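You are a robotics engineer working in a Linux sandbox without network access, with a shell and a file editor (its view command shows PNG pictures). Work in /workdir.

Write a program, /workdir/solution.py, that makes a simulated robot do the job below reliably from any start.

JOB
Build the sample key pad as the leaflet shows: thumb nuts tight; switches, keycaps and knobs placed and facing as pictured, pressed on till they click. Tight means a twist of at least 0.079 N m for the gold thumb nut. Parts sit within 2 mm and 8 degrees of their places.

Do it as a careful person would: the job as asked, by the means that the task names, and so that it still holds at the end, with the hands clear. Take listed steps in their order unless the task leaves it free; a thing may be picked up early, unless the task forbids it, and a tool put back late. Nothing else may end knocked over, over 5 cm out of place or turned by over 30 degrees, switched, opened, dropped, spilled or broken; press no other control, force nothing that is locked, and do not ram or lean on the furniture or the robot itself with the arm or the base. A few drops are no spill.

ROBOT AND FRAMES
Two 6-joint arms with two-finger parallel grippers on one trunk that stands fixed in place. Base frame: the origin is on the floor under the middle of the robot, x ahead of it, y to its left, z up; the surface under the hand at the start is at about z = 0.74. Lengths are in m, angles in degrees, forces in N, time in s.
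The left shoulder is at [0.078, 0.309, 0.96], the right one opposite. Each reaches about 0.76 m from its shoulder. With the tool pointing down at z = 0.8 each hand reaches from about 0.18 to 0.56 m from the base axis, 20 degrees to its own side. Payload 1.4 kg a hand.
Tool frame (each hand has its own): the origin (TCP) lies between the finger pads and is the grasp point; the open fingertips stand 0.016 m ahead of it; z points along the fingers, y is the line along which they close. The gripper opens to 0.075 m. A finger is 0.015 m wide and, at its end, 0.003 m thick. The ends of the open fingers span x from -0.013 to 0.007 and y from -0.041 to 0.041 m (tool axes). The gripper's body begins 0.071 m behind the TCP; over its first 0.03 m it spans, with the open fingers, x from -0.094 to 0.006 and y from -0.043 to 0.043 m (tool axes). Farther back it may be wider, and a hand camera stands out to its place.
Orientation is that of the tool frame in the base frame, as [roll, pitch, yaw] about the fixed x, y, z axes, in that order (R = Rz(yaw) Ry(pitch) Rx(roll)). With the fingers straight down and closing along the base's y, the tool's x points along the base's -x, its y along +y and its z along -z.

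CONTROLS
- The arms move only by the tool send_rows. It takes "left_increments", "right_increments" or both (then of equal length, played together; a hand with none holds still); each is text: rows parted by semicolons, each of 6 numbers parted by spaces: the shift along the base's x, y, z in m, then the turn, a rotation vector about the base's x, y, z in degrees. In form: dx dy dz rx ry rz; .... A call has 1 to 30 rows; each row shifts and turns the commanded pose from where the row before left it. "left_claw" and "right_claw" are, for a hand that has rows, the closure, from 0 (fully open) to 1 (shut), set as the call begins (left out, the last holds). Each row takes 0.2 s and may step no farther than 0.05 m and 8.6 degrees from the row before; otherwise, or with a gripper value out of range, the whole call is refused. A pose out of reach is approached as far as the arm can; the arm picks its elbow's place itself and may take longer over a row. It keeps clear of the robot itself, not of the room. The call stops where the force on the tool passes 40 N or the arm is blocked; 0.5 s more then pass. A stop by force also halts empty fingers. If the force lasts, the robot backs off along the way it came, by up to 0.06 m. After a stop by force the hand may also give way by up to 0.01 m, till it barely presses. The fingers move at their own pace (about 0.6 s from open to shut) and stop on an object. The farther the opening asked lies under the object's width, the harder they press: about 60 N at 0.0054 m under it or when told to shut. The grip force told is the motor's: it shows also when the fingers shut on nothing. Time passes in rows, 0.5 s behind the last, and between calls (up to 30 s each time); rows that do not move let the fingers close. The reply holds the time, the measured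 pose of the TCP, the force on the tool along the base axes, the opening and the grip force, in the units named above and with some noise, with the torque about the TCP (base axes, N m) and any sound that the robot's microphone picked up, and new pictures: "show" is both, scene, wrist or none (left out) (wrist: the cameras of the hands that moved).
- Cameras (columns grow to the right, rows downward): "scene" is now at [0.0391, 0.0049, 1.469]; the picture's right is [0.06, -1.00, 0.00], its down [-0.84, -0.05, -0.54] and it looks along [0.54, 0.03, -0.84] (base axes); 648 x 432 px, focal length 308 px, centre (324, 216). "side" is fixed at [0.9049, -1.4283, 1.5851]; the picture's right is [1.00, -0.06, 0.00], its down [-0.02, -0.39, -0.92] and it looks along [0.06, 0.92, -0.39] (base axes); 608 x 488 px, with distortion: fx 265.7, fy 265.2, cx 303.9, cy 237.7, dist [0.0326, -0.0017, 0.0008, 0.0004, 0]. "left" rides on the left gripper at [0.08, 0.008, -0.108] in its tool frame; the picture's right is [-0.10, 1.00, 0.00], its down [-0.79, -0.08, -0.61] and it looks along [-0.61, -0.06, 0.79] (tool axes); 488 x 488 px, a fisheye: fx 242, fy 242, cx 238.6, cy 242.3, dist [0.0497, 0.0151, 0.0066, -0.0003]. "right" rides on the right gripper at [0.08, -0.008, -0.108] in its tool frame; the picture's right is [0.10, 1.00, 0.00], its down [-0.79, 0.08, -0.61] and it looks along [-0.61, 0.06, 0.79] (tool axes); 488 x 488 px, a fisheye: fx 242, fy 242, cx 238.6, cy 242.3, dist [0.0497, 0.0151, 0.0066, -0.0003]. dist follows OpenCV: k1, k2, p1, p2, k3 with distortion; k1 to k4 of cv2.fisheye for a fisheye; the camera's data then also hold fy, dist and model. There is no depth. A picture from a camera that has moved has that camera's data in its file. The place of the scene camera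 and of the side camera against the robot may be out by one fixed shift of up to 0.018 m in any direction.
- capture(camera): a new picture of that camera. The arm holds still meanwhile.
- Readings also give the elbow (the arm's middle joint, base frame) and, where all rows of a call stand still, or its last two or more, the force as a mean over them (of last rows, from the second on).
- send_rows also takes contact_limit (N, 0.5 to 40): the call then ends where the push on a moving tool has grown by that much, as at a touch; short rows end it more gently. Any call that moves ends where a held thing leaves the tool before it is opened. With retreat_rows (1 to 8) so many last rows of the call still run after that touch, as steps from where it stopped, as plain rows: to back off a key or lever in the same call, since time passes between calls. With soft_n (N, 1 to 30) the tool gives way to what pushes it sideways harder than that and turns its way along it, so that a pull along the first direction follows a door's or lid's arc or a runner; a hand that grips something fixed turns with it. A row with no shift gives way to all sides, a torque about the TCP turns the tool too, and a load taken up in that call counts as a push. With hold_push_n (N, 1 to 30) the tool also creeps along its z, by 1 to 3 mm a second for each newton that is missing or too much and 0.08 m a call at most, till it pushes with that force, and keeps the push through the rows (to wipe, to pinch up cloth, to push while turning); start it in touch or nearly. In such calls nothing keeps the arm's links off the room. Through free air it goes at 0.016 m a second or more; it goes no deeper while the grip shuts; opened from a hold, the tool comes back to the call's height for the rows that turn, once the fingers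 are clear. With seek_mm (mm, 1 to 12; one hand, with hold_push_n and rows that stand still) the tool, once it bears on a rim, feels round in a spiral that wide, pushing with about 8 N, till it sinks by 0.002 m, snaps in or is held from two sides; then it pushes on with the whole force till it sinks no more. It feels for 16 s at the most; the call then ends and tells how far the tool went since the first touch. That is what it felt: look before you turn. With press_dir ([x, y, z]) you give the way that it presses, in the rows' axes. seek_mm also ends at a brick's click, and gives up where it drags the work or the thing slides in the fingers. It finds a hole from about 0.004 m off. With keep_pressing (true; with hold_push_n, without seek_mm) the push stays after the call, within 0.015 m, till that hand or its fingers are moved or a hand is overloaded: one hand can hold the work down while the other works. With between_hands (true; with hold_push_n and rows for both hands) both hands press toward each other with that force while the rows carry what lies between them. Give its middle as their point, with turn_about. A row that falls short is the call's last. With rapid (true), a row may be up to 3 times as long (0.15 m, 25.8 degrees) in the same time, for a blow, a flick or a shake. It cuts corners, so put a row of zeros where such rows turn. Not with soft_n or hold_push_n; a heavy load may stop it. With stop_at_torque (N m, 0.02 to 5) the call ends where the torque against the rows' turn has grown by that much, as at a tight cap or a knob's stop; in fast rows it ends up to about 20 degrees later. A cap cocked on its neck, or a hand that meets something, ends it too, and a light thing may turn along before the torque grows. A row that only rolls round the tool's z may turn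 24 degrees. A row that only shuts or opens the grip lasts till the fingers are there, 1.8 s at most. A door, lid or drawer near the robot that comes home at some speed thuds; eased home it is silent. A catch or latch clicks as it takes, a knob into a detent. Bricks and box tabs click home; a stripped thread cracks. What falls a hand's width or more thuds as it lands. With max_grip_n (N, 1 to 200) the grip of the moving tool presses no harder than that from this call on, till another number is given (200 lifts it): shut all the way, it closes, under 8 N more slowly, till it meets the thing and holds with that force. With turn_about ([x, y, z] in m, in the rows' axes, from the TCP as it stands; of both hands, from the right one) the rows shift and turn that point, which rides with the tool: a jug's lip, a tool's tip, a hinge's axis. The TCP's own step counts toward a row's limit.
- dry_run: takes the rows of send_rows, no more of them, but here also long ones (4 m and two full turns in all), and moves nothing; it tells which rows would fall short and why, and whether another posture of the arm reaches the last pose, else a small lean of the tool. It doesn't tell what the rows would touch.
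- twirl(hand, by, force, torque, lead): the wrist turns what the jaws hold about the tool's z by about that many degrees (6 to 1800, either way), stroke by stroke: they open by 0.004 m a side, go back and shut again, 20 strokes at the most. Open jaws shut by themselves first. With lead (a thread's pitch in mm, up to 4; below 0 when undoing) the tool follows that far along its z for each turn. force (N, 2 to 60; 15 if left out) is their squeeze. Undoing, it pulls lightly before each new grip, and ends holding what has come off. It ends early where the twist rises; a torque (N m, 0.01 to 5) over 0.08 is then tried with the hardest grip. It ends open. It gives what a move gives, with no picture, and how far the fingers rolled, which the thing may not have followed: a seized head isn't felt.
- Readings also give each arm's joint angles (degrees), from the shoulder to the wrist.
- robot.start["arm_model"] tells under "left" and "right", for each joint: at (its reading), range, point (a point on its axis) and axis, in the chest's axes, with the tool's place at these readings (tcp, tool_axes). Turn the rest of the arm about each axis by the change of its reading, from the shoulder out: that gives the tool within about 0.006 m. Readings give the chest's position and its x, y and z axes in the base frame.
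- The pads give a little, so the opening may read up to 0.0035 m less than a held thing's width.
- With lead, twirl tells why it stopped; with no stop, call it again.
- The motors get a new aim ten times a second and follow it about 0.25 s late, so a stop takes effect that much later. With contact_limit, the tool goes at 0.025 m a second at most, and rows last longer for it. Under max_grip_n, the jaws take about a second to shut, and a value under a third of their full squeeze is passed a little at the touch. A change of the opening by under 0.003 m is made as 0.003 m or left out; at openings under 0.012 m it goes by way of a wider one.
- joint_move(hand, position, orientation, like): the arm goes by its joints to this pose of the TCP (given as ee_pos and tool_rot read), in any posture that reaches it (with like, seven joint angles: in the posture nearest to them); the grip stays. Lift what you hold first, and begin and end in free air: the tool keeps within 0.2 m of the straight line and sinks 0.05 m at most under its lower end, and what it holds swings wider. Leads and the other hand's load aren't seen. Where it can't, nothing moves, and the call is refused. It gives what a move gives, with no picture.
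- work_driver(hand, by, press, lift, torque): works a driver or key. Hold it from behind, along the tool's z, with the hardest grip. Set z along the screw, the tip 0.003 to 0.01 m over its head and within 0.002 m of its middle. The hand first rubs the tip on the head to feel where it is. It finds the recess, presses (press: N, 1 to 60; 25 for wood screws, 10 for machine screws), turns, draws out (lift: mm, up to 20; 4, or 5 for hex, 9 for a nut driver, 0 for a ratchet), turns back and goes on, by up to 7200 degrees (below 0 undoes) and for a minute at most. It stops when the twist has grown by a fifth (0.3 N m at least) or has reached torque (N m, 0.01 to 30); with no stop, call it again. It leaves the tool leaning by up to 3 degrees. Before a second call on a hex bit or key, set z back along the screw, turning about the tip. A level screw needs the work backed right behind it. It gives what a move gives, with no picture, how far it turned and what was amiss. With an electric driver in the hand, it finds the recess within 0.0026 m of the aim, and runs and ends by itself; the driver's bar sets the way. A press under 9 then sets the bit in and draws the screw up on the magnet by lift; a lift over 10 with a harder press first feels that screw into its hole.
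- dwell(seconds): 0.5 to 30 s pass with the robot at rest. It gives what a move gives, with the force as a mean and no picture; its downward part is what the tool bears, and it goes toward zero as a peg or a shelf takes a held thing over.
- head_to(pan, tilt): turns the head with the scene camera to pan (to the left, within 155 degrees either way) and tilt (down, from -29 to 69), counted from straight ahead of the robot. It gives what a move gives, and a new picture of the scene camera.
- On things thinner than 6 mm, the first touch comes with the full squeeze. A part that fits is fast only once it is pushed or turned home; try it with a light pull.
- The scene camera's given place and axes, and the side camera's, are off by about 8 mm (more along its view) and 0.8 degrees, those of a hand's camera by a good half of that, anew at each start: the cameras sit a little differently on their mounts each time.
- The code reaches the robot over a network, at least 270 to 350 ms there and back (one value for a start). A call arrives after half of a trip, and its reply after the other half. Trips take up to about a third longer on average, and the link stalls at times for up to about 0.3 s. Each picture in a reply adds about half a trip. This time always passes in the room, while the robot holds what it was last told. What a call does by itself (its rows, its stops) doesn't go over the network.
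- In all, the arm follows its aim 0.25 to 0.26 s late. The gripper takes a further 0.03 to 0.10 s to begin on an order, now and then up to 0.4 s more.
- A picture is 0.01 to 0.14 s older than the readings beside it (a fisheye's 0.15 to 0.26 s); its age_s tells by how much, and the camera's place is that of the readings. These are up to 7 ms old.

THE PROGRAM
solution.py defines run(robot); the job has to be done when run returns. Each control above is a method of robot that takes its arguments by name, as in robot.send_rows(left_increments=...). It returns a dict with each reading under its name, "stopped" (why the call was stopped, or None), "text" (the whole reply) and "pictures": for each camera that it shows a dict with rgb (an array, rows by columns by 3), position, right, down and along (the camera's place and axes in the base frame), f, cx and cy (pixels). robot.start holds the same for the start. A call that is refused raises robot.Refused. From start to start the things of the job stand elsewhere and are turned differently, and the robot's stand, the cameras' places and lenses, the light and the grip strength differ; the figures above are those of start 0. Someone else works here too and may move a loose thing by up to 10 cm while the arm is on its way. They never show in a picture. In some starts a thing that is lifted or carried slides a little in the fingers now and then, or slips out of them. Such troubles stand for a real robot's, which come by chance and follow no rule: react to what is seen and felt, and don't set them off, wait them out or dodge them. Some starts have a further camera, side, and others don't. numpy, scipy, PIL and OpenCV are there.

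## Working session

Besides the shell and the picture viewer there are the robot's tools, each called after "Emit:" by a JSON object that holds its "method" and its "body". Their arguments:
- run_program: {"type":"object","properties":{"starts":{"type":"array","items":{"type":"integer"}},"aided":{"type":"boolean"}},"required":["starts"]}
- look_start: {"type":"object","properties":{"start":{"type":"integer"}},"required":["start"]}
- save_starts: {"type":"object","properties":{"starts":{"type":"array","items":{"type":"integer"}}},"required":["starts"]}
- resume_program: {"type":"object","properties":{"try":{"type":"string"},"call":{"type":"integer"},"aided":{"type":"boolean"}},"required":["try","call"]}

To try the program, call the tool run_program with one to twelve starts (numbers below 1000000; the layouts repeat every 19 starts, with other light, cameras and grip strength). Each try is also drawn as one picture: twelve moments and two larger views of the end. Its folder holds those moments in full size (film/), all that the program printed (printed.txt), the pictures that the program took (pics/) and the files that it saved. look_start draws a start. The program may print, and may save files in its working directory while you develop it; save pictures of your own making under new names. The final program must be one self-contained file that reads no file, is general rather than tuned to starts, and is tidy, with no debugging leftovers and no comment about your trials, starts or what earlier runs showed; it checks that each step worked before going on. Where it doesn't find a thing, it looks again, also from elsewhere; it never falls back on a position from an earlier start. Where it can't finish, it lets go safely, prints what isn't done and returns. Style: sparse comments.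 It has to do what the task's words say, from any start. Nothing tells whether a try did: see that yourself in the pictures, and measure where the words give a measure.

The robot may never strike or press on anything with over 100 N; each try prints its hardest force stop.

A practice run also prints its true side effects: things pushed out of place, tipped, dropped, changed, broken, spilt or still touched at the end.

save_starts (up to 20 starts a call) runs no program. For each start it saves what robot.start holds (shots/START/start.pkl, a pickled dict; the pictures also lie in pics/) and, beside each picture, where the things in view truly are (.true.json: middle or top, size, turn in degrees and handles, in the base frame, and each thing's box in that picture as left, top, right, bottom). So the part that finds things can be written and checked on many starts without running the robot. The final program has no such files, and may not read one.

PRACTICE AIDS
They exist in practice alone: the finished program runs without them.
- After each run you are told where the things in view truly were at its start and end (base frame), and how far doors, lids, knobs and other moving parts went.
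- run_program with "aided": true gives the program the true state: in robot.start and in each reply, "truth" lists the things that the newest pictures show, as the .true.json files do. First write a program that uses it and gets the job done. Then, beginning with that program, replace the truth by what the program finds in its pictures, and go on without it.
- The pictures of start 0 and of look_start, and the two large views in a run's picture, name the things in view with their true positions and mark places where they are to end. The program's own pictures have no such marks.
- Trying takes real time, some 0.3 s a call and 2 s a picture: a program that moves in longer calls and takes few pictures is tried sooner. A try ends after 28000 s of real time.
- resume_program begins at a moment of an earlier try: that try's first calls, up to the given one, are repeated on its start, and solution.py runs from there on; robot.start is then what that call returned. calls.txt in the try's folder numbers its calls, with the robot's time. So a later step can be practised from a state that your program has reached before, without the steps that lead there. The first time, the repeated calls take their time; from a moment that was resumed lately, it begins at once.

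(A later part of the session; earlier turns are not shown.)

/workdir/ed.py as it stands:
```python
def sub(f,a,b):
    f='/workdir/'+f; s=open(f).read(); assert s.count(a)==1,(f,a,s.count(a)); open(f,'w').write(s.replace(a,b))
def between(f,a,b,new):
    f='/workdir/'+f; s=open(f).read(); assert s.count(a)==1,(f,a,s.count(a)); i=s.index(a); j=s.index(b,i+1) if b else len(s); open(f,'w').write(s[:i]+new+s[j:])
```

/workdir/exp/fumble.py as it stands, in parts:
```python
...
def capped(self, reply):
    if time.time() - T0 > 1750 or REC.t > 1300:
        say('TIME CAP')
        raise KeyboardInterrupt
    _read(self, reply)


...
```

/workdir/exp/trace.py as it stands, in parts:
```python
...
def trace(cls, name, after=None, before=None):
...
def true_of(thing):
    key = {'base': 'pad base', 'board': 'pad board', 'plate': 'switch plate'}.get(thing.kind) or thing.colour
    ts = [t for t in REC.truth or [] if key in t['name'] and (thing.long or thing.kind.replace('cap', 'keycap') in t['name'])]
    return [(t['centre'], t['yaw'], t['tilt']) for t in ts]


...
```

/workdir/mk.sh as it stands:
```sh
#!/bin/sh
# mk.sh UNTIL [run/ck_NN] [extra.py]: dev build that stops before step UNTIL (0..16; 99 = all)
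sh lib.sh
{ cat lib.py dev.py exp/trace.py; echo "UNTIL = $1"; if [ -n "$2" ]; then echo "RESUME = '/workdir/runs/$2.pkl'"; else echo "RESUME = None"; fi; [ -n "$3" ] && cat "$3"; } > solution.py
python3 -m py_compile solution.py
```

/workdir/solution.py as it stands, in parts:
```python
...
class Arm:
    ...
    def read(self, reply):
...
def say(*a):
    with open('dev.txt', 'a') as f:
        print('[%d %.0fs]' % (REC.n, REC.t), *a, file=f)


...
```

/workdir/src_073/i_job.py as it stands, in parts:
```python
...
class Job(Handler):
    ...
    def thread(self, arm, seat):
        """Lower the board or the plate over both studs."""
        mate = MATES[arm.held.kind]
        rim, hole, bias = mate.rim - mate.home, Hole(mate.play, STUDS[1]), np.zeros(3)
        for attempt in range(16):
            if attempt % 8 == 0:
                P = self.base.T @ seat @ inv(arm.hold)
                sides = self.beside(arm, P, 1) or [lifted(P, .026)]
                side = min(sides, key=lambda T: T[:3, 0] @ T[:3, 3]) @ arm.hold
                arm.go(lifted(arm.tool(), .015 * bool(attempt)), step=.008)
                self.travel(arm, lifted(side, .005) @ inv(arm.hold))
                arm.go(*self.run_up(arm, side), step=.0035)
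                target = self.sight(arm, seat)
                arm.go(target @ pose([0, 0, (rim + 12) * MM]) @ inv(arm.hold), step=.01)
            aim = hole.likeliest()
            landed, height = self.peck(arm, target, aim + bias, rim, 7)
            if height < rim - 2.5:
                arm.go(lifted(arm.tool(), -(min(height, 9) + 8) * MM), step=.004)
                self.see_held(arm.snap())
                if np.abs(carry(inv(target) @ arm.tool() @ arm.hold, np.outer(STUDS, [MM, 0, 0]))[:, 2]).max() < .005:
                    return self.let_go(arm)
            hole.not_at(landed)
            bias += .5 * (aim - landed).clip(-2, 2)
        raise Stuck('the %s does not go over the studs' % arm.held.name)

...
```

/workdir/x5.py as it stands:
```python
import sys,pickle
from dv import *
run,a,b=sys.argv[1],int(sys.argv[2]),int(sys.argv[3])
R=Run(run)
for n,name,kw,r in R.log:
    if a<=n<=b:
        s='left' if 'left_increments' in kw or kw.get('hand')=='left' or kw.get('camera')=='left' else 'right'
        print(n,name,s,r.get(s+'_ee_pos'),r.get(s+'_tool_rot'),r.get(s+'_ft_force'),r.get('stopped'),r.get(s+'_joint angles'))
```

```bash
cd /workdir; cat src/g_bench.py
```

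```text
# ---------------------------------------------------------------- finding things

SURVEY = [(.40, .32, .91, 0, 0, 0), (.52, .38, .91, 0, 15, 0), (.56, .22, .91, -10, 25, 0),
          (.50, .04, .90, -80, 0, 20), (.36, -.02, .89, -80, 0, 0), (.38, .12, .89, -10, 0, -10)]
SIDE = .52  # shelves may stand farther out than this, unless parts lie there
STAND = np.float32(GRID[..., 0] < .17) * .13
GOOD, FAIR = .62, .5


def hand_points(width):
    """Points on the fingers, on the gripper's body and on its camera, in the tool frame."""
    rings = ((16, -5.3, 2.7), (8, -11.4, 4.2), (0, -17.4, 5.6), (-11, -25.6, 7.6), (-20, -29, 11),
             (-30, -32.7, 14.8), (-40, -45, 18.4), (-50, -58, 22))
    fingers = [(x, side * (width / MM / 2 + out), z) for z, far, thick in rings
               for x in np.linspace(far, 6.5, 5 if z > -35 else 7) for out in (0, thick) for side in (-1, 1)]
    body = list(product(range(-94, 10, 17), range(-45, 46, 15), [-71]))
    return np.array(fingers + body + list(product((45, 65, 85), (-25, 0, 25), (-95, -125)))) * MM


class Bench:
    """What is known of the bench, and the looking and moving about that tell it."""

    def __init__(self, robot):
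        self.arms, self.ready = [Arm(robot, 'left'), Arm(robot, 'right')], []
        self.calibration = Calibration(self.arms)
        self.base, self.board, self.plate = self.long = [Thing(kind) for kind in LENGTHS]
        self.small = [Thing('cap', c) for c in CAPS] + [Thing('switch', c) for c in SWITCHES] + \
            [Thing(*kind) for kind in (('nut', 'gold'), ('knob', 'silver')) * 2]
        self.tops = np.where(GRID[..., 0] < .18, .13, .08).astype(np.float32)
        self.vain_searches = 0

    def lying_about(self, but=None):
        return [t for t in self.long + self.small if t.T is not None and t is not but]

    def solids(self, view, things):
        return [s for t in things for s in moved(t.shape.solids, inv(view.eye) @ t.T)]

    def heights(self, but=None):
        """How high things stand over each cell: the parts as known, all else as carved out of the pictures."""
        for thing in self.lying_about():
            if not thing.long or abs(thing.T[2, 3] - TABLE) < .004 and tilt_of(thing.T) < 3:
                self.tops[footprint(carry(thing.T, thing.corners), .008 if thing.long else .011)] = 0
        parts = np.zeros_like(self.tops)
        bodies = [carry(t.T, s[2]) for t in self.lying_about(but) for s in t.shape.solids]
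        for V in sorted(bodies, key=lambda V: V[:, 2].max()):
            cv2.fillConvexPoly(parts, grid_hull(V), max(V[:, 2].max() - TABLE, .002))
        own = but is not None and but.T is not None and footprint(carry(but.T, but.corners), .004)
        return np.maximum(parts, np.where(own, np.float32(0), self.tops))

    def travel(self, arm, T, claw=None):
        """Up, across and down to T, no higher than what is on the way calls for. The other arm makes room."""
        self.park(self.arms[arm is self.arms[0]])
        self.cross(arm, T, claw)

    def cross(self, arm, T, claw=None):
        tops = TABLE + cv2.dilate(np.maximum(self.heights(), STAND), disc(.01))
        points = hand_points(max(arm.width, claw or 0))
        if arm.held:
            points = np.vstack([points, carry(arm.hold, arm.held.outline)])
        for attempt in range(3):
            now, way = arm.tool(), [T]
            if np.hypot(*(T - now)[:2, 3]) > .015 or np.linalg.norm(offset(now, T)[3:]) > .15:
                for level in TABLE + np.arange(.04, .2, .012):
                    a, b = arm.above(now, level), arm.above(T, level)
                    start = arm.solve(a, arm.q)
                    poses = [arm.tool(q) for q in arm.path(arm.q if start is None else start, b, .03)]
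                    X = np.array([carry(S, points) for S in poses])
                    if (X[..., 2] - tops[cells(X)]).min() > .012 and not any(at_stand(S, True) for S in poses):
                        break
                way = [S for S, end in ((a, now), (b, T)) if not close(S, end, 2, 1)] + way
            try:
                return arm.go(*way, step=.04 / (1 + attempt), claw=claw)
            except Stuck:
                if attempt == 2 or not arm.stopped or arm.dropped():
                    raise

    def park(self, arm):
        T = pose([.26, arm.sign * .42, .97], facing(arm.sign * 20))
        if np.linalg.norm((arm.tool() - T)[:3, 3]) > .04:
            self.cross(arm, T)

    def tour(self, arm):
        views = []
        for x, y, z, heading, pitch, roll in SURVEY:
            T = pose([x, y * arm.sign, z], facing(heading * arm.sign, pitch, roll * arm.sign))
            if arm.reaches(T) is not None:
                self.travel(arm, T, None if arm.held else OPEN)
                views.append(arm.steady_snap())
        return views

    def look(self, arm, point, swing=0, lean=0, height=.23):
        """A list with a picture of the point, or none if the arm has no such view of it."""
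        side = max([SIDE] + [abs(carry(t.T, t.corners)[:, 1]).max() + .1 for t in self.lying_about()])
        T = arm.viewpoint(point, swing, lean, height, side)
        if T is None:
            return []
        self.travel(arm, T, None if arm.held else OPEN)
        return [arm.steady_snap()]

    def spot_long(self, view, thing, crowded=False):
        """The best fit of a long part anywhere in the picture, or None. A crowded one may lie on or against others."""
        bare = thing is self.base and self.board.seat is None
        kinds = LENGTHS if thing is self.base and not bare else [thing.kind]
        poses = [T for level in (.005, .022) for T in Plan(view, level).slabs(*kinds)] if crowded else \
            Plan(view).long_parts(*kinds)
        poses = [T for T in poses if not bare or label_side(view, T) >= 0]
        sigma = spread(4, 7 if crowded else 5, 3, 10 if len(kinds) > 1 else 7 if crowded else 4)
        for rolls in ([0], [-30, -15, 15, 30])[:2 - (thing is self.base)]:
            fits = [view.locate(thing.shape, T @ pose(R=rx(roll)), sigma, view.hand) for T in poses for roll in rolls]
            fits = [f for f in fits if f.quality > (GOOD if len(kinds) == 1 else FAIR)
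                    and (not bare or label_side(view, f.T) > 0)]
            if fits:
                return max(fits, key=lambda f: f.quality)
        return None

    def spot_small(self, views, things, least=GOOD, reach=.38, tipped=False, area=None, floor=TABLE):
        """Look for these small parts at the spots of their colours, nearest first.

        In a thorough search, a part that was taken to lie at a spot yields it to a better match.
        """
        spots, tried, fixed = [], [], []
        for view in views:
            masked = self.solids(view, [t for t in self.long if t.T is not None and floor == TABLE])
            plan = Plan(view, floor - TABLE + 7 * MM, masked)
            spots += [(np.linalg.norm([*xy, floor] - plan.eye[:3, 3]), strength, view, colour, np.r_[xy, floor])
                      for colour in {t.colour for t in things}
                      for strength, xy in plan.blobs(colour, least < GOOD or floor > TABLE, tipped and colour in SWITCHES)
                      if area is None or area[cells(xy)]]
        if floor > TABLE:
            fixed = [t.seat[:3, 3] for t in self.small if t.seat is not None] + [[x * MM, MARKS * MM, 0] for x in KEYS]
            fixed = list(carry(self.base.T, fixed))
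        for far, _, view, colour, point in sorted(spots, key=lambda s: s[0] - .3 * s[1]):
            thing = next((t for t in things if t.colour == colour and t.T is None), None)
            if thing is None or far > reach or sum(c == colour and apart(p, point) < .012 for c, p in tried) > 1:
                continue
            known = [t for t in self.small + things if t.T is not None]
            rivals = [t for t in known if least == FAIR and t.colour != colour and apart(t.place, point) < .012]
            others = fixed + [t.place for t in known if t not in rivals]
            if any(apart(p, point) < .01 for p in others + thing.decoys) or len(tried) > (12 if tipped else 150):
                continue
            tried.append((colour, point))
            thing.floor = floor
            score, fit = thing.identify(view, point, (0, *TILTS) if tipped else [0])
            T = thing.seen(view, fit)
            if score > least and all(apart(p, carry(T, thing.middle)) > .012 for p in others) and \
                    all(score > t.identify(view, t.foot, (0, *TILTS) if t.tipped else [0])[0] + .05 for t in rivals):
                thing.rests(T)
                for rival in rivals:
                    rival.T = None

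    def recalibrate(self, rounds=2, scale=12):
        self.calibration.solve(rounds, scale)
        for thing in self.lying_about():
            thing.T = thing.mark.T

    def calibrate(self, views, gate):
        """Find the long parts in the pictures and fit the arms' errors to them. One off by the gate has been moved."""
        things, seen = [t for t in self.long if t.seat is None], set()
        for view in views:
            for thing in things:
                fit = self.spot_long(view, thing)
                if fit:
                    if thing.T is None or not close(thing.T, view.eye @ fit.T, gate, 15):
                        thing.rests(view.eye @ fit.T)
                    self.calibration.add(view, thing.mark, fit)
                    seen.add((view, thing))
        for scale in (1e4, 300):
            self.recalibrate(2, scale)
        for sigma in (spread(4, 1.5), spread(2, .7)):
            for view, thing in product(views, things):
                if thing.T is not None and (view, thing) not in seen:
                    fit = view.locate(thing.shape, inv(view.eye) @ thing.T, sigma, view.hand)
                    if fit.quality > GOOD and fit.count > 100:
                        self.calibration.add(view, thing.mark, fit)
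                        seen.add((view, thing))
            self.recalibrate(3)

    def survey(self, views):
        """Find the small parts in the pictures, fit the arms' errors to them too, and map what else stands about."""
        seen = set()
        for sigma in (spread(4, .5, 5, 2), spread(2, .3, 4, 1)):
            self.spot_small(views, [t for t in self.small if t.T is None and t.seat is None])
            for view, thing in product(views, self.lying_about()):
                if not thing.long and (view, thing) not in seen and np.linalg.norm(thing.place - view.eye[:3, 3]) < .3:
                    fit = view.locate(thing.shape, inv(view.eye) @ thing.T, sigma, view.hand, 2)
                    if fit.quality > .55 and fit.count > 60:
                        self.calibration.add(view, thing.mark, fit)
                        seen.add((view, thing))
            self.recalibrate(3)
        self.map(views)

    def map(self, views):
        for view in views:
            Plan(view).carve(self.tops, self.solids(view, self.lying_about()))

    def hunt(self, thing, views):
        """Look more closely at the patches of a long part's colour till it is found. Returns the new pictures."""
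        extra, tried = [], []
        patches = [(c, v.arm) for v in views for c in Plan(v).patches(thing.kind) if 250 < len(c) < 3500]
        for patch, arm in sorted(patches, key=lambda p: abs(len(p[0]) - 2100)):
            point = np.r_[patch.mean(0), TABLE]
            if sum(apart(point, p) < .06 for p in tried) < 2 and len(tried) < 8:
                tried.append(point)
                extra += self.look(arm, point, (0, -60)[len(tried) % 2], height=.26)
                if extra and self.spot_long(extra[-1], thing):
                    break
        return extra

    def get_bearings(self, arm):
        """Look over this arm's side of the bench and calibrate the arm on what lies there."""
        views = self.tour(arm)
        arm.find_fingers(views)
        for thing in self.long:
            if thing.T is None and thing.seat is None and not any(self.spot_long(v, thing) for v in views):
                views += self.hunt(thing, views)
        self.calibrate(views, 55)
        looks = [(self.plate, -80, 0), (self.plate, 30, 25), (self.board, 60, 0), (self.board, -50, 20),
                 (self.base, 70, 15), (self.base, 0, -10), (self.base, -70, 0), (self.base, -30, 25)]
        near = [v for thing, swing, lean in looks if thing.T is not None and apart(thing.place, arm.pivots[0]) < .66
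                for v in self.look(arm, thing.place, swing, lean, .19)]
        self.calibrate(near, 30)
        arm.find_fingers(views + near)
        self.survey(views + near)
        self.ready.append(arm)

    def spot(self, views, thing, thorough, area=None, floor=TABLE):
        """Whether a thing that was lost shows in these pictures."""
        self.map(views)
        for crowded in (False, True):
            fits = [(self.spot_long(view, thing, crowded), view) for view in views if thing.long and thing.T is None]
            for fit, view in sorted((f for f in fits if f[0]), key=lambda f: f[0].quality):
                if -.02 < (view.eye @ fit.T)[2, 3] - TABLE < .05:
                    thing.rests(view.eye @ fit.T)
        for least, tipped in product((GOOD, FAIR)[:1 + thorough], (False, True)):
            if thing.T is None and not thing.long:
                self.spot_small(views, [thing], least, .4, tipped, area, floor)
                if thing.T is not None and not self.second_look(thing):
                    thing.decoys.append(thing.place)
                    thing.T = None
        return thing.T is not None

    def second_look(self, thing):
        """Whether the small part shows at the same place from other sides, as a picture of one would not."""
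        arm, point = self.spotter(thing.place), thing.foot
        for swing in (45, -45, 100, -100):
            for view in self.look(arm, point, swing, 0, .21):
                score, fit = thing.identify(view, point, TILTS if thing.tipped else [0])
                if score > .52 and apart(carry(thing.seen(view, fit), thing.middle), point) < .012:
                    return True
        return False

    def census(self, views, area):
        """Take note of the small parts that show in the area but were not known to lie there."""
        self.map(views)
        loose = [t for t in self.small if t.seat is None]
        strangers = list({t.name: Thing(t.kind, t.colour) for t in loose}.values())
        for tipped in (False, True):
            self.spot_small(views, strangers, .55, tipped=tipped, area=area)
        for new in strangers:
            if new.T is not None:
                alike = [t for t in loose if t.name == new.name]
                min(alike, key=lambda t: 0 if t.T is None else apart(t.place, new.place)).rests(new.T)

    def spotter(self, point):
        return min(self.ready, key=lambda arm: apart(arm.pivots[0], point) - bool(arm.held))

    def search(self, thing, last=None):
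        """Find a thing: near where it was last, else anywhere on the bench or on the pad, and again from other sides."""
        thing.T, thing.decoys = None, thing.decoys[-3:]
        arms = [arm for arm in self.ready if arm.held] or self.ready
        if last is not None:
            arm = self.spotter(last)
            for swing, height in ((0, .22), (70, .26), (-70, .26)):
                if self.spot(self.look(arm, last, swing, 0, height), thing, False):
                    return
        for arm in arms:
            views = self.tour(arm)
            if self.spot(views + (self.hunt(thing, views) if thing.long else []), thing, False):
                return
        if self.plate.seat is not None and self.base.T is not None and not thing.long:
            top = carry(self.base.T, PLATE_TOP * MM * UP)
            views = [v for swing in (60, -60) for v in self.look(self.spotter(top), top, swing, 0, .2)]
            if self.spot(views, thing, True, footprint(carry(self.base.T, self.base.corners), 0), top[2]):
                return
        for arm, x in product(arms, (.3, .47, .64)):
            views = [v for y in (.44, .26, .08) for v in self.look(arm, np.array([x, y * arm.sign, TABLE]), 60 - 200 * y)]
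            if self.spot(views, thing, True):
                return
        thing.decoys, self.vain_searches = [], self.vain_searches + 1
        raise Stuck('cannot find the ' + thing.name)

    def see(self, view, thing, sigma):
        """A fit of the thing near where it is believed to be."""
        near = [t for t in self.lying_about(thing) if t.long or apart(t.place, thing.place) < .12]
        if thing.tipped or thing in (self.board, self.plate):
            sigma = np.r_[[sigma[0]] * 3, [sigma[5]] * 3]
        return view.locate(thing.shape, inv(view.eye) @ thing.T, sigma, view.hand + self.solids(view, near))

    def confirm(self, arm, thing):
        """Look at the thing under the hand till a picture bears out the one before. Returns whether it is there."""
        for misses in range(4):
            view = arm.snap()
            fit = self.see(view, thing, spread(4, .4, 3 if thing.long else 6, 1.5))
            score = fit.quality
            if not thing.long:
                score = thing.judge(view, fit)
                for tilts in ([0], TILTS)[:misses]:
                    if score < .55:
                        score, fit = max((score, fit), thing.identify(view, thing.foot, tilts), key=lambda f: f[0])
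            if score > .5 - .04 * misses:
                T = thing.seen(view, fit)
                if close(thing.T, T, 4, 6):
                    if not close(thing.mark.T, T, 7, 8):
                        thing.rests(T)
                    self.calibration.add(view, thing.mark, fit)
                    self.recalibrate(1)
                    thing.T = thing.seen(view, fit)
                    return True
                thing.T = T
        return False
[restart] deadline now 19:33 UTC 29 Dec
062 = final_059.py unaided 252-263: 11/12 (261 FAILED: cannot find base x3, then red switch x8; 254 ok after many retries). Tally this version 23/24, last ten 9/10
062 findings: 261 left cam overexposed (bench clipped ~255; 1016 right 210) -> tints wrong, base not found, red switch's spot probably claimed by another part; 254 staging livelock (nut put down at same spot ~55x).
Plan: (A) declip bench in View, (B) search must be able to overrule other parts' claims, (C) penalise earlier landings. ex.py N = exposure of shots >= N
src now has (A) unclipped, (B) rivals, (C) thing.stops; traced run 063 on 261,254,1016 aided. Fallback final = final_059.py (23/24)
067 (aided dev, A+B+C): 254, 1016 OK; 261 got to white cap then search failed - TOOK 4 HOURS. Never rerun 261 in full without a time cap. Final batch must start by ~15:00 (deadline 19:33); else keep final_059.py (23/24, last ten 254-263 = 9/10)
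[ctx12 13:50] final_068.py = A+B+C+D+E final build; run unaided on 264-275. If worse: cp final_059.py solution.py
```

```bash
cd /workdir; sed -n 268,299p src/h_hands.py; sed -n 1,112p src/i_job.py; cat src/z_run.py; grep -n "def at_stand" -A12 src/d_arm.py
```

```text
        arm.go(lifted(arm.tool(), .026), step=.008)

    def put(self, arm, T, leeway=.006):
        thing = arm.held
        self.travel(arm, lifted(T @ inv(arm.hold), .018))
        self.see_held(arm.snap())
        arm.go(lifted(T @ inv(arm.hold), .008), lifted(T @ inv(arm.hold), -.005), step=.004)
        there = arm.tool() @ arm.hold
        if there[2, 3] - T[2, 3] > leeway:
            self.tops[footprint(carry(T, thing.corners), .004)] = .02
            raise Stuck('something is in the way of the ' + thing.name)
        self.let_go(arm)
        thing.rests(thing.lying(carry(there, thing.middle) * [1, 1, 0] + TABLE * UP,
                                rz(yaw_of(there @ pose(R=rz(90))) - 90) @ ry(thing.rest(tilt_of(T)))))
        if not self.confirm(arm, thing):
            self.search(thing, thing.place)

    def recover(self):
        """After a mishap: put down what a hand still holds, and find what it has lost."""
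        for arm in self.arms:
            thing = arm.held
            if arm.dropped():
                arm.held = None
                self.search(thing, carry(arm.tool(), TIP) * [1, 1, 0] + TABLE * UP)
            elif thing:
                arm.go(arm.above(arm.tool(), arm.tool()[2, 3] + .02), step=.008)
                landing = self.staging(thing, [(0, arm, inv(arm.hold))], self.clash_meter(thing))[3]
                if landing is None:
                    raise Stuck('no room to put down the ' + thing.name)
                thing.missed.append(landing @ inv(arm.hold))
                self.put(arm, landing, .006 if thing.long else .02)  # a small part may stick out of the fingers
                thing.missed.pop()


# ---------------------------------------------------------------- building the key pad

# In mm: the heights on the base at which a part sits home and at which it meets the rim of its place,
# how far off it is set on that rim to feel its height, and how near it has to be to go in.
Mate = namedtuple('Mate', 'home rim aside play')
MATES = dict(board=Mate(RAILS, STUD_TOP, 0, .9), plate=Mate(RAILS + BOARD_THICK, STUD_TOP, 0, .9),
             nut=Mate(PLATE_TOP, STUD_TOP, 4.5, .9), switch=Mate(18.6, PLATE_TOP, 4, .9),
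             cap=Mate(30, 33.3, 5, 1.2), knob=Mate(24.6, 36, 5.5, .8))
DOUBT = 3.6  # mm by which a picture may misjudge a height
BENT = np.radians(38)  # an elbow straighter than this is too vague for fitting parts
SWING, STROKES = 104, 11
TIGHT, WRIST_FRICTION = .079, .065  # N m


class Hole:
    """Where a hole may still be, as a cloud of guesses of its shift and turn, thinned out by each miss."""

    def __init__(self, play, lever):
        self.scale = np.array([1, 1, np.radians(lever)]) / play
        self.guesses = np.random.default_rng(0).standard_t(5, (500, 3)) * [.9, .8, .5 if lever > 20 else 0]
        self.guesses[0], self.weights = 0, np.ones(500)

    def near(self, offsets):
        return np.exp(-.5 * (((self.guesses - offsets[..., None, :]) * self.scale) ** 2).sum(-1))

    def likeliest(self):
        return self.guesses[np.argmax(self.near(self.guesses) @ self.weights)]

    def not_at(self, where):
        self.weights *= 1 - .85 * self.near(where)


class Job(Handler):
    def __init__(self, robot):
        super().__init__(robot)
        self.home, self.misjudged = None, 0
        self.flaws, self.buttons, self.snapped = [], {}, 0
        self.steps = [('base', None, 0), ('board', None, 0), ('plate', None, 0)] + \
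            [('nut', 'gold', x) for x in STUDS] + [('switch', c, x) for c, x in zip(SWITCHES, KEYS)] + \
            [('cap', c, x) for c, x in zip(CAPS, KEYS)] + [('knob', 'silver', x) for x in SHAFTS]

    @property
    def clicks(self):
        return sum(arm.clicks for arm in self.arms)

    @property
    def clicked(self):
        """Whether the part at hand has snapped home, and whatever popped off meanwhile has too."""
        return self.clicks > self.snapped

    def build(self):
        while self.steps:
            for attempt in range(8):
                try:
                    self.recover()
                    for arm in self.arms[len(self.ready):1 if self.home is None and attempt < 3 else 2]:
                        self.get_bearings(arm)
                    self.step(*self.steps[0])
                    break
                except Exception as trouble:
                    self.report(trouble)
                    if self.vain_searches > 3:
                        return
            else:
                return
            self.steps.pop(0)
            self.vain_searches = 0

    def report(self, trouble):
        print('Trouble:', trouble)

    def step(self, kind, colour, x):
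        if kind == 'base':
            return self.place_base()
        if self.base.T is None or not close(self.home, self.base.T, 25, 15):
            self.place_base()
        seat = pose([x * MM, 0, MATES[kind].home * MM])
        spare = [t for t in self.long + self.small if (t.kind, t.colour) == (kind, colour) and t.seat is None]
        thing = min(spare, key=lambda t: 9 if t.T is None else apart(t.place, carry(self.base.T, seat[:3, 3])))
        arm, seat = self.fetch(thing, self.goal_finder(thing, seat))
        self.misjudged, self.snapped = 0, max(self.snapped, self.clicks)
        if thing.long:
            self.thread(arm, seat)
            askew = self.misfit(arm, thing, seat)
            if askew is not None:
                thing.rests(askew)
                raise Stuck('the %s does not sit right' % thing.name)
        elif kind == 'nut':
            self.screw_on(arm, seat)
        else:
            self.press_on(arm, seat)
        thing.seat, self.base.shape = seat, Shape().add(self.base.shape).add(thing.shape, seat)

    def site(self):
        """The best place for the base within reach of both hands, and the things that lie in its way."""
        self.heights()
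        room, things, best = room_map(self.tops > 0), self.lying_about(self.base), []
        for x, y, yaw in product(np.arange(.315, .37, .01), np.arange(-.05, .065, .01), range(-20, 21, 5)):
            T = pose([x, y, TABLE], rz(yaw - 90))
            outline = carry(T, self.base.outline)
            blockers = [t for t in things if apart(t.place, (x, y)) < .25
                        and (np.abs(carry(inv(T) @ t.T, t.outline)[:, :2]) < [.109, .041]).all(1).any()]
            cost = 700 * np.hypot(1.5 * (x - .32), y) + .8 * abs(yaw) + sum(100 if t.long else 30 for t in blockers)
            if outline[:, 0].min() > .282:
                best.append((cost + 2e4 * max(0, .012 - room[cells(outline)].min()), T, blockers))
        return min(best, key=lambda b: b[0])[1:]

    def place_base(self):
        if self.base.T is None:
            self.search(self.base)


def run(robot):
    job = Job(robot)
    job.build()
    job.finish()
    left = job.flaws + [(colour + ' ' if colour else '') + kind for kind, colour, _ in job.steps]
    if left:
        print('Not done:', ', '.join(left))
21:def at_stand(T, snug=False):
22-    """Whether the hand at T is too near the robot's stand; a snug pose may come nearer to its edge."""
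23-    ahead, _, over = np.maximum(carry(T, BODY) - STAND_EDGE, 0).T
24-    ahead = ahead / np.where(BODY[:, 0] > 0, .054, .03)
25-    return (np.hypot(ahead, over / .037) if snug else np.maximum(ahead, over / .04)).min() < 1
26-
27-
28-class Stuck(Exception):
29-    """A step did not work out."""
30-
31-
32-class Arm:
33-    """Joint angles are as read; tool and camera poses are the true ones, by the calibration."""
```

```bash
cd /workdir; export OMP_NUM_THREADS=1 OPENBLAS_NUM_THREADS=1; python3 - <<'E'
from ed import sub
sub('src/i_job.py', "key=lambda T: T[:3, 0] @ T[:3, 3]) @ arm.hold", "key=lambda T: T[:3, 0] @ T[:3, 3] - .3 * T[0, 3]) @ arm.hold")
E
sed -i 's/time.time() - T0 > 1750 or REC.t > 1300/time.time() - T0 > 1200 or REC.t > 1100/' exp/fumble.py
grep -n "dislodge\|shove" exp/trace.py; sh lib.sh; sh mk.sh 99 "" exp/fumble.py; python3 -m pyflakes solution.py 2>/dev/null | head
```

```text
(no output)
```

```bash
cd /workdir; cat exp/trace.py | head -90; python3 x5.py 073_start267 150 200 2>/dev/null | cut -c1-200 | head -60
```

```text
def mmdeg(d):
    return np.r_[d[:3] / MM, np.degrees(d[3:])].round(1)


def trace(cls, name, after=None, before=None):
    old = getattr(cls, name)

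    def new(self, *a, **k):
        b = before(self, *a, **k) if before else None
        r = old(self, *a, **k)
        if after:
            after(self, r, b, *a, **k)
        return r
    setattr(cls, name, new)


def desc(arm, P):
    h = yaw_of(P @ pose(R=rz(90))) - 90
    return '%s at %s swing %d tilt %d' % (arm.side, (P[:3, 3] / MM).round(), wrap(h - arm.bearing(P[:3, 3])), np.degrees(np.arccos(np.clip(-P[2, 2], -1, 1))))


def true_of(thing):
    key = {'base': 'pad base', 'board': 'pad board', 'plate': 'switch plate'}.get(thing.kind) or thing.colour
    ts = [t for t in REC.truth or [] if key in t['name'] and (thing.long or thing.kind.replace('cap', 'keycap') in t['name'])]
    return [(t['centre'], t['yaw'], t['tilt']) for t in ts]


trace(Job, 'step', before=lambda s, *a: say('=== STEP', *a))
trace(Job, 'get_bearings', lambda s, r, b, arm: say('bearings', arm.side, np.degrees(arm.cal[:6]), 'missing', [t.name for t in s.long + s.small if t.T is None and t.seat is None],
                                                    'sightings', len(s.calibration.sightings)))
trace(Job, 'site', lambda s, r, b: say('site', r[0][:2, 3], yaw_of(r[0]), [t.name for t in r[1]]))
trace(Job, 'plan', lambda s, r, b, t, g: say('plan NONE', t.name, t.place, 'tilt %d' % tilt_of(t.T)) if r is None else say('plan', t.name, 'tilt %d' % tilt_of(t.T), desc(r[0], t.T @ r[1]), 'clash %d' % s.clash_meter(t)(t.T @ r[1]), 'direct' if r[2] is None else 'via ' + desc(r[0], r[2] @ r[1])))
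trace(Job, 'confirm', lambda s, r, b, arm, t: say('  confirm', t.name, r, 'pics', REC.n - b[1], 'q %.2f' % VIEWS[-1]['fits'][-1][3], 'moved', mmdeg(offset(b[0], t.T))), lambda s, arm, t: (t.T, REC.n))
trace(Job, 'grip', before=lambda s, arm, t, G: say('  grip miss', ((carry(t.T @ G, TIP) - carry(arm.tool(), TIP)) / MM).round(1), 'q %.2f' % VIEWS[-1]['fits'][-1][3], 'floor %.1f' % ((carry(t.T, t.corners)[:, 2].min() - TABLE) / MM), 'tip %.1f' % ((fingertip(arm.tool(), t.opening) - TABLE) / MM)),
      after=lambda s, r, b, arm, t, G: say('  grip', r, 'w %.1f' % (arm.width / MM), *(['off', mmdeg(offset(np.eye(4), arm.hold @ t.squared(G)))] if r else [])))
trace(Job, 'see_held', lambda s, r, b, v: say('    held q', ['%.2f' % f[3] for f in v.fits[-2:]], mmdeg(offset(b, v.arm.hold))), lambda s, v: v.arm.hold)
trace(Job, 'see_pad', lambda s, r, b, v, *a: say('    pad', r and ('q %.2f' % r.quality, mmdeg(offset(s.base.T, v.eye @ r.T)))))
trace(Job, 'sight', lambda s, r, b, arm, seat, *h: say('  sight', 'T' if h else '', 'vis %.1f' % s.landing(arm, s.base.T @ seat)[1], 'layer', mmdeg(offset(s.base.T @ seat, r))[[0, 1, 5]], 'part', mmdeg(offset(r, arm.tool() @ arm.hold))))
trace(Job, 'peck', lambda s, r, b, arm, T, shift, rim, *a, **k: say('  peck aim', shift.round(1), 'landed', r[0].round(1), 'over rim %.1f' % (r[1] - rim), 'Fz %.1f' % arm.force[2]))
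trace(Arm, 'press', lambda s, r, b, p, f: say('  press', f, 'Fz %.1f' % s.force[2], 'moved', ((s.tool() - b)[:3, 3] / MM).round(1)), lambda s, *a: s.tool())
trace(Arm, 'spin', lambda s, r, b, st, ax, a0, a1, *a, **k: a1 < a0 and say('  spin %d %d' % (a0, a1), 'lag %.1f' % np.degrees(s.command[5] - s.q[5]), 'Tz', s.reply[s.side + '_ft_torque'][2], 'w %.1f' % (s.width / MM), 'at', ((s.tool() - st)[:3, 3] / MM).round(1)))
trace(Job, 'put', lambda s, r, b, arm, T, *a: say('  put', b.name, mmdeg(offset(T, b.T))), lambda s, arm, T, *a: arm.held)
trace(Job, 'search', lambda s, r, b, t, *a: say('  found', t.name, t.place, 'tilt %d' % tilt_of(t.T), true_of(t)), lambda s, t, *a: say('  SEARCH', t.name))
trace(Job, 'misfit', lambda s, r, b, arm, t, seat: say('  sits', t.name, r is None, 'q %.2f' % VIEWS[-1]['fits'][-1][3], mmdeg(offset(*VIEWS[-1]['fits'][-1][1:3])), true_of(t), true_of(s.base)))
trace(Job, 'push', before=lambda s, *a: say('  PUSH'))
Job.report = lambda s, e: isinstance(e, Stuck) or say('  ERROR', traceback.format_exc())
trace(Job, 'census', lambda s, r, b, *a: say('  census', [(t.name, t.place) for t in s.small if t.T is not b[t]]), lambda s, *a: {t: t.T for t in s.small})
CUR = {}
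trace(Job, 'pick', before=lambda s, arm, t, G, how: (CUR.update(G=G), how.__name__ == 'pinch' and say('  PINCH', desc(arm, t.T @ G), 'clash %d' % s.clash_meter(t)(t.T @ G))))
_pinch = Job.pinch
def pinch(s, arm, t, G):
    r = _pinch(s, arm, t, G); say('  pinched', r, 'w %.1f' % (arm.width / MM)); return r
Job.pinch = pinch
trace(Job, 'see', lambda s, r, b, v, t, sig: sig[0] < .0035 and say('    try q %.2f' % r.quality, 'arm', ((carry(t.T @ CUR['G'], TIP) - carry(v.arm.tool(), TIP)) / MM).round(1), 'fit', ((v.eye @ r.T - t.T)[:3, 3] / MM).round(1)))
_init = Stuck.__init__
Stuck.__init__ = lambda s, m: (_init(s, m), say('  STUCK', m))[0]
_recover = Job.recover
LAST = [None]


def recover(self):
    if len(self.steps) != LAST[0]:
        LAST[0] = len(self.steps)
        checkpoint(self, '%02d' % (15 - len(self.steps)))
        if 15 - len(self.steps) >= UNTIL:
            raise KeyboardInterrupt
    _recover(self)


Job.recover = recover


def main(robot):
    job = restore(RESUME) if RESUME else Job(robot)
    try:
        job.build()
        if job.steps:
            print('Stopped:', job.steps[0])
            say('STOPPED', job.steps[0])
        if REC.truth and job.base.T is not None and not any(a.held for a in job.arms):
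            job.look(job.arms[1], job.base.place, 0, 10, .2)
            say('FINAL', [(t['name'], t['centre'], t['yaw'], t['tilt']) for t in REC.truth])
        job.finish()
        say('END')
    except KeyboardInterrupt:
        pass


150 send_rows left [0.49, 0.3433, 0.7842] [178.5, 1.0, 82.4] [-1.7, 0.7, 0.4] None [-0.4, 43.2, 0.0, 90.9, 44.6, 88.8, -98.0]
151 capture left None None None None None
152 send_rows left [0.4906, 0.3423, 0.7602] [178.3, 0.8, 82.6] [-0.4, 0.5, 1.1] None [-0.2, 46.1, 0.0, 92.0, 40.4, 88.9, -97.6]
153 capture left None None None None None
154 send_rows left [0.4916, 0.3429, 0.7607] [178.2, 0.8, 82.6] [1.1, -0.6, 0.8] None [-0.3, 46.1, 0.0, 91.9, 40.3, 89.0, -97.6]
155 send_rows left [0.4911, 0.3433, 0.7806] [178.4, 0.9, 82.7] [0.7, -0.2, -1.0] None [-0.4, 43.8, 0.0, 90.9, 43.9, 88.9, -97.7]
156 capture left None None None None None
157 send_rows left [0.2965, -0.0824, 0.808] [178.1, 2.0, 66.9] [-1.0, 1.0, -0.4] None [62.4, 50.7, 0.0, 70.9, 55.5, 89.6, -50.6]
158 send_rows left [0.2966, -0.0828, 0.8082] [178.0, 2.2, 66.9] [-0.3, -0.2, -1.1] None [62.4, 50.7, 0.0, 71.0, 55.4, 89.6, -50.6]
159 send_rows left [0.2973, -0.083, 0.827] [178.2, 2.0, 66.9] [-0.7, 0.2, -1.4] None [62.4, 49.7, 0.0, 68.3, 59.3, 89.6, -50.7]
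160 send_rows left [0.2974, -0.0829, 0.8266] [178.1, 2.1, 66.9] [-0.5, -0.4, 0.4] None [62.4, 49.7, 0.0, 68.4, 59.2, 89.6, -50.7]
161 capture left None None None None None
162 send_rows left [0.269, 0.4235, 0.9694] [-179.6, 2.4, -166.4] [1.2, 0.8, 0.0] None [-28.5, 0.8, 0.0, 105.8, 71.1, 89.0, -14.9]
163 send_rows right [0.3272, -0.0362, 0.8519] [179.1, -0.4, -133.5] [-0.9, -0.7, -0.5] None [44.5, 37.6, 0.0, 84.0, 58.9, 89.1, -2.0]
164 capture right None None None None None
165 capture right None None None None None
166 send_rows right [0.2589, -0.4236, 0.9685] [179.1, -0.7, 162.2] [0.6, 0.5, 0.0] None [-30.1, 1.9, 0.0, 105.4, 73.5, 89.3, -12.2]
167 send_rows left [0.2674, -0.0699, 0.7838] [179.5, 2.8, 88.1] [-0.2, -0.4, 0.5] None [63.2, 49.7, 0.0, 78.5, 49.1, 89.1, -28.7]
168 capture left None None None None None
169 send_rows left [0.2687, -0.0707, 0.7724] [-179.6, 2.4, 87.9] [-0.3, 0.4, 7.3] None [62.9, 51.9, 0.0, 77.3, 48.9, 88.5, -29.1]
170 capture left None None None None None
171 send_rows left [0.2691, -0.0712, 0.7722] [-179.5, 2.3, 88.2] [-2.1, 1.5, 8.5] None [62.8, 52.2, 0.0, 76.8, 49.2, 88.4, -29.0]
172 capture left None None None None None
173 send_rows left [0.2703, -0.0719, 0.769] [-179.7, 2.5, 88.1] [-0.2, -0.6, 0.5] stopped in row 5 (left hand): the force on the tool passed its limit at 40 N (the readings are from after the stop); t
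174 joint_move left [0.27, -0.072, 0.7691] [-179.7, 2.5, 88.1] [0.6, -0.7, 0.9] None [62.9, 52.5, 0.0, 77.0, 48.5, 88.6, -29.0]
175 send_rows left [0.269, 0.4247, 0.9691] [179.9, 2.2, -166.2] [1.3, 0.0, 0.7] None [-28.5, 1.1, 0.0, 105.7, 71.1, 89.5, -14.8]
176 send_rows right [0.2806, -0.1017, 0.779] [-173.2, 29.7, -83.9] [0.4, 0.6, 0.5] None [36.7, 13.2, 0.0, 144.7, -0.1, 68.7, -53.4]
177 capture right None None None None None
178 capture right None None None None None
179 send_rows right [0.2739, -0.1033, 0.7605] [-172.6, 29.4, -83.6] [-1.8, -5.9, 15.7] None [37.6, 16.6, 0.0, 147.4, -6.8, 69.5, -52.7]
180 capture right None None None None None
181 send_rows right [0.2713, -0.1034, 0.7601] [-173.2, 29.5, -84.0] [-1.4, -7.4, 17.6] None [37.7, 16.5, 0.0, 147.6, -6.5, 69.3, -52.4]
182 capture right None None None None None
183 send_rows right [0.2714, -0.1027, 0.76] [-172.8, 29.8, -83.6] [-4.0, -9.7, 24.0] None [37.8, 16.5, 0.0, 147.9, -7.3, 69.2, -52.5]
184 capture right None None None None None
185 send_rows right [0.273, -0.1013, 0.7602] [-172.5, 30.1, -83.9] [-8.4, -9.3, 24.3] None [37.7, 16.6, 0.0, 148.0, -8.1, 69.2, -52.0]
186 capture right None None None None None
187 send_rows right [0.2748, -0.1011, 0.7604] [-171.8, 30.1, -83.4] [-8.0, -10.2, 27.2] None [37.7, 16.7, 0.0, 148.1, -8.6, 69.5, -52.2]
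188 capture right None None None None None
189 send_rows right [0.2743, -0.1013, 0.7604] [-172.6, 29.9, -83.5] [-9.5, -11.6, 28.7] None [37.6, 16.7, 0.0, 147.4, -7.2, 69.1, -52.6]
190 capture right None None None None None
191 send_rows right [0.2694, -0.1017, 0.7615] [-174.3, 29.8, -84.2] [-2.5, -3.4, 7.5] None [37.7, 16.4, 0.0, 147.0, -5.2, 68.5, -52.4]
192 send_rows right [0.2751, -0.1025, 0.7798] [-172.8, 29.7, -82.8] [-0.3, 0.5, 0.4] None [37.2, 12.2, 0.0, 145.8, -0.3, 68.7, -53.9]
193 send_rows right [0.2708, -0.0599, 0.7789] [179.5, 14.7, -83.0] [0.4, 0.1, 0.4] None [48.6, 24.3, 0.0, 123.9, 22.2, 78.8, -47.5]
194 capture right None None None None None
195 send_rows right [0.2719, -0.0601, 0.7731] [179.2, 14.6, -83.3] [-5.4, -2.0, 18.6] None [48.4, 25.6, 0.0, 123.7, 21.5, 78.6, -47.5]
196 capture right None None None None None
197 send_rows right [0.2721, -0.0602, 0.773] [179.0, 14.7, -83.3] [-6.3, -4.0, 21.0] None [48.2, 25.7, 0.0, 123.6, 21.7, 78.4, -47.7]
198 capture right None None None None None
199 send_rows right [0.2755, -0.0597, 0.7725] [179.5, 14.6, -83.4] [-6.5, -3.6, 22.4] None [48.0, 26.0, 0.0, 123.3, 21.4, 78.8, -47.7]
200 capture right None None None None None
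```

```bash
cd /workdir; export OMP_NUM_THREADS=1 OPENBLAS_NUM_THREADS=1; python3 - <<'E'
from ed import sub
sub('exp/trace.py', "trace(Job, 'push',", "trace(Job, 'shove', lambda s, r, b, t: say('  shoved', r, true_of(t), true_of(s.base)), lambda s, t: say('  SHOVE', t.name, t.place))\ntrace(Job, 'push',")
E
sh mk.sh 99 "" exp/fumble.py; python3 -c "import ast;ast.parse(open('solution.py').read())"
```

```text
(no output)
```

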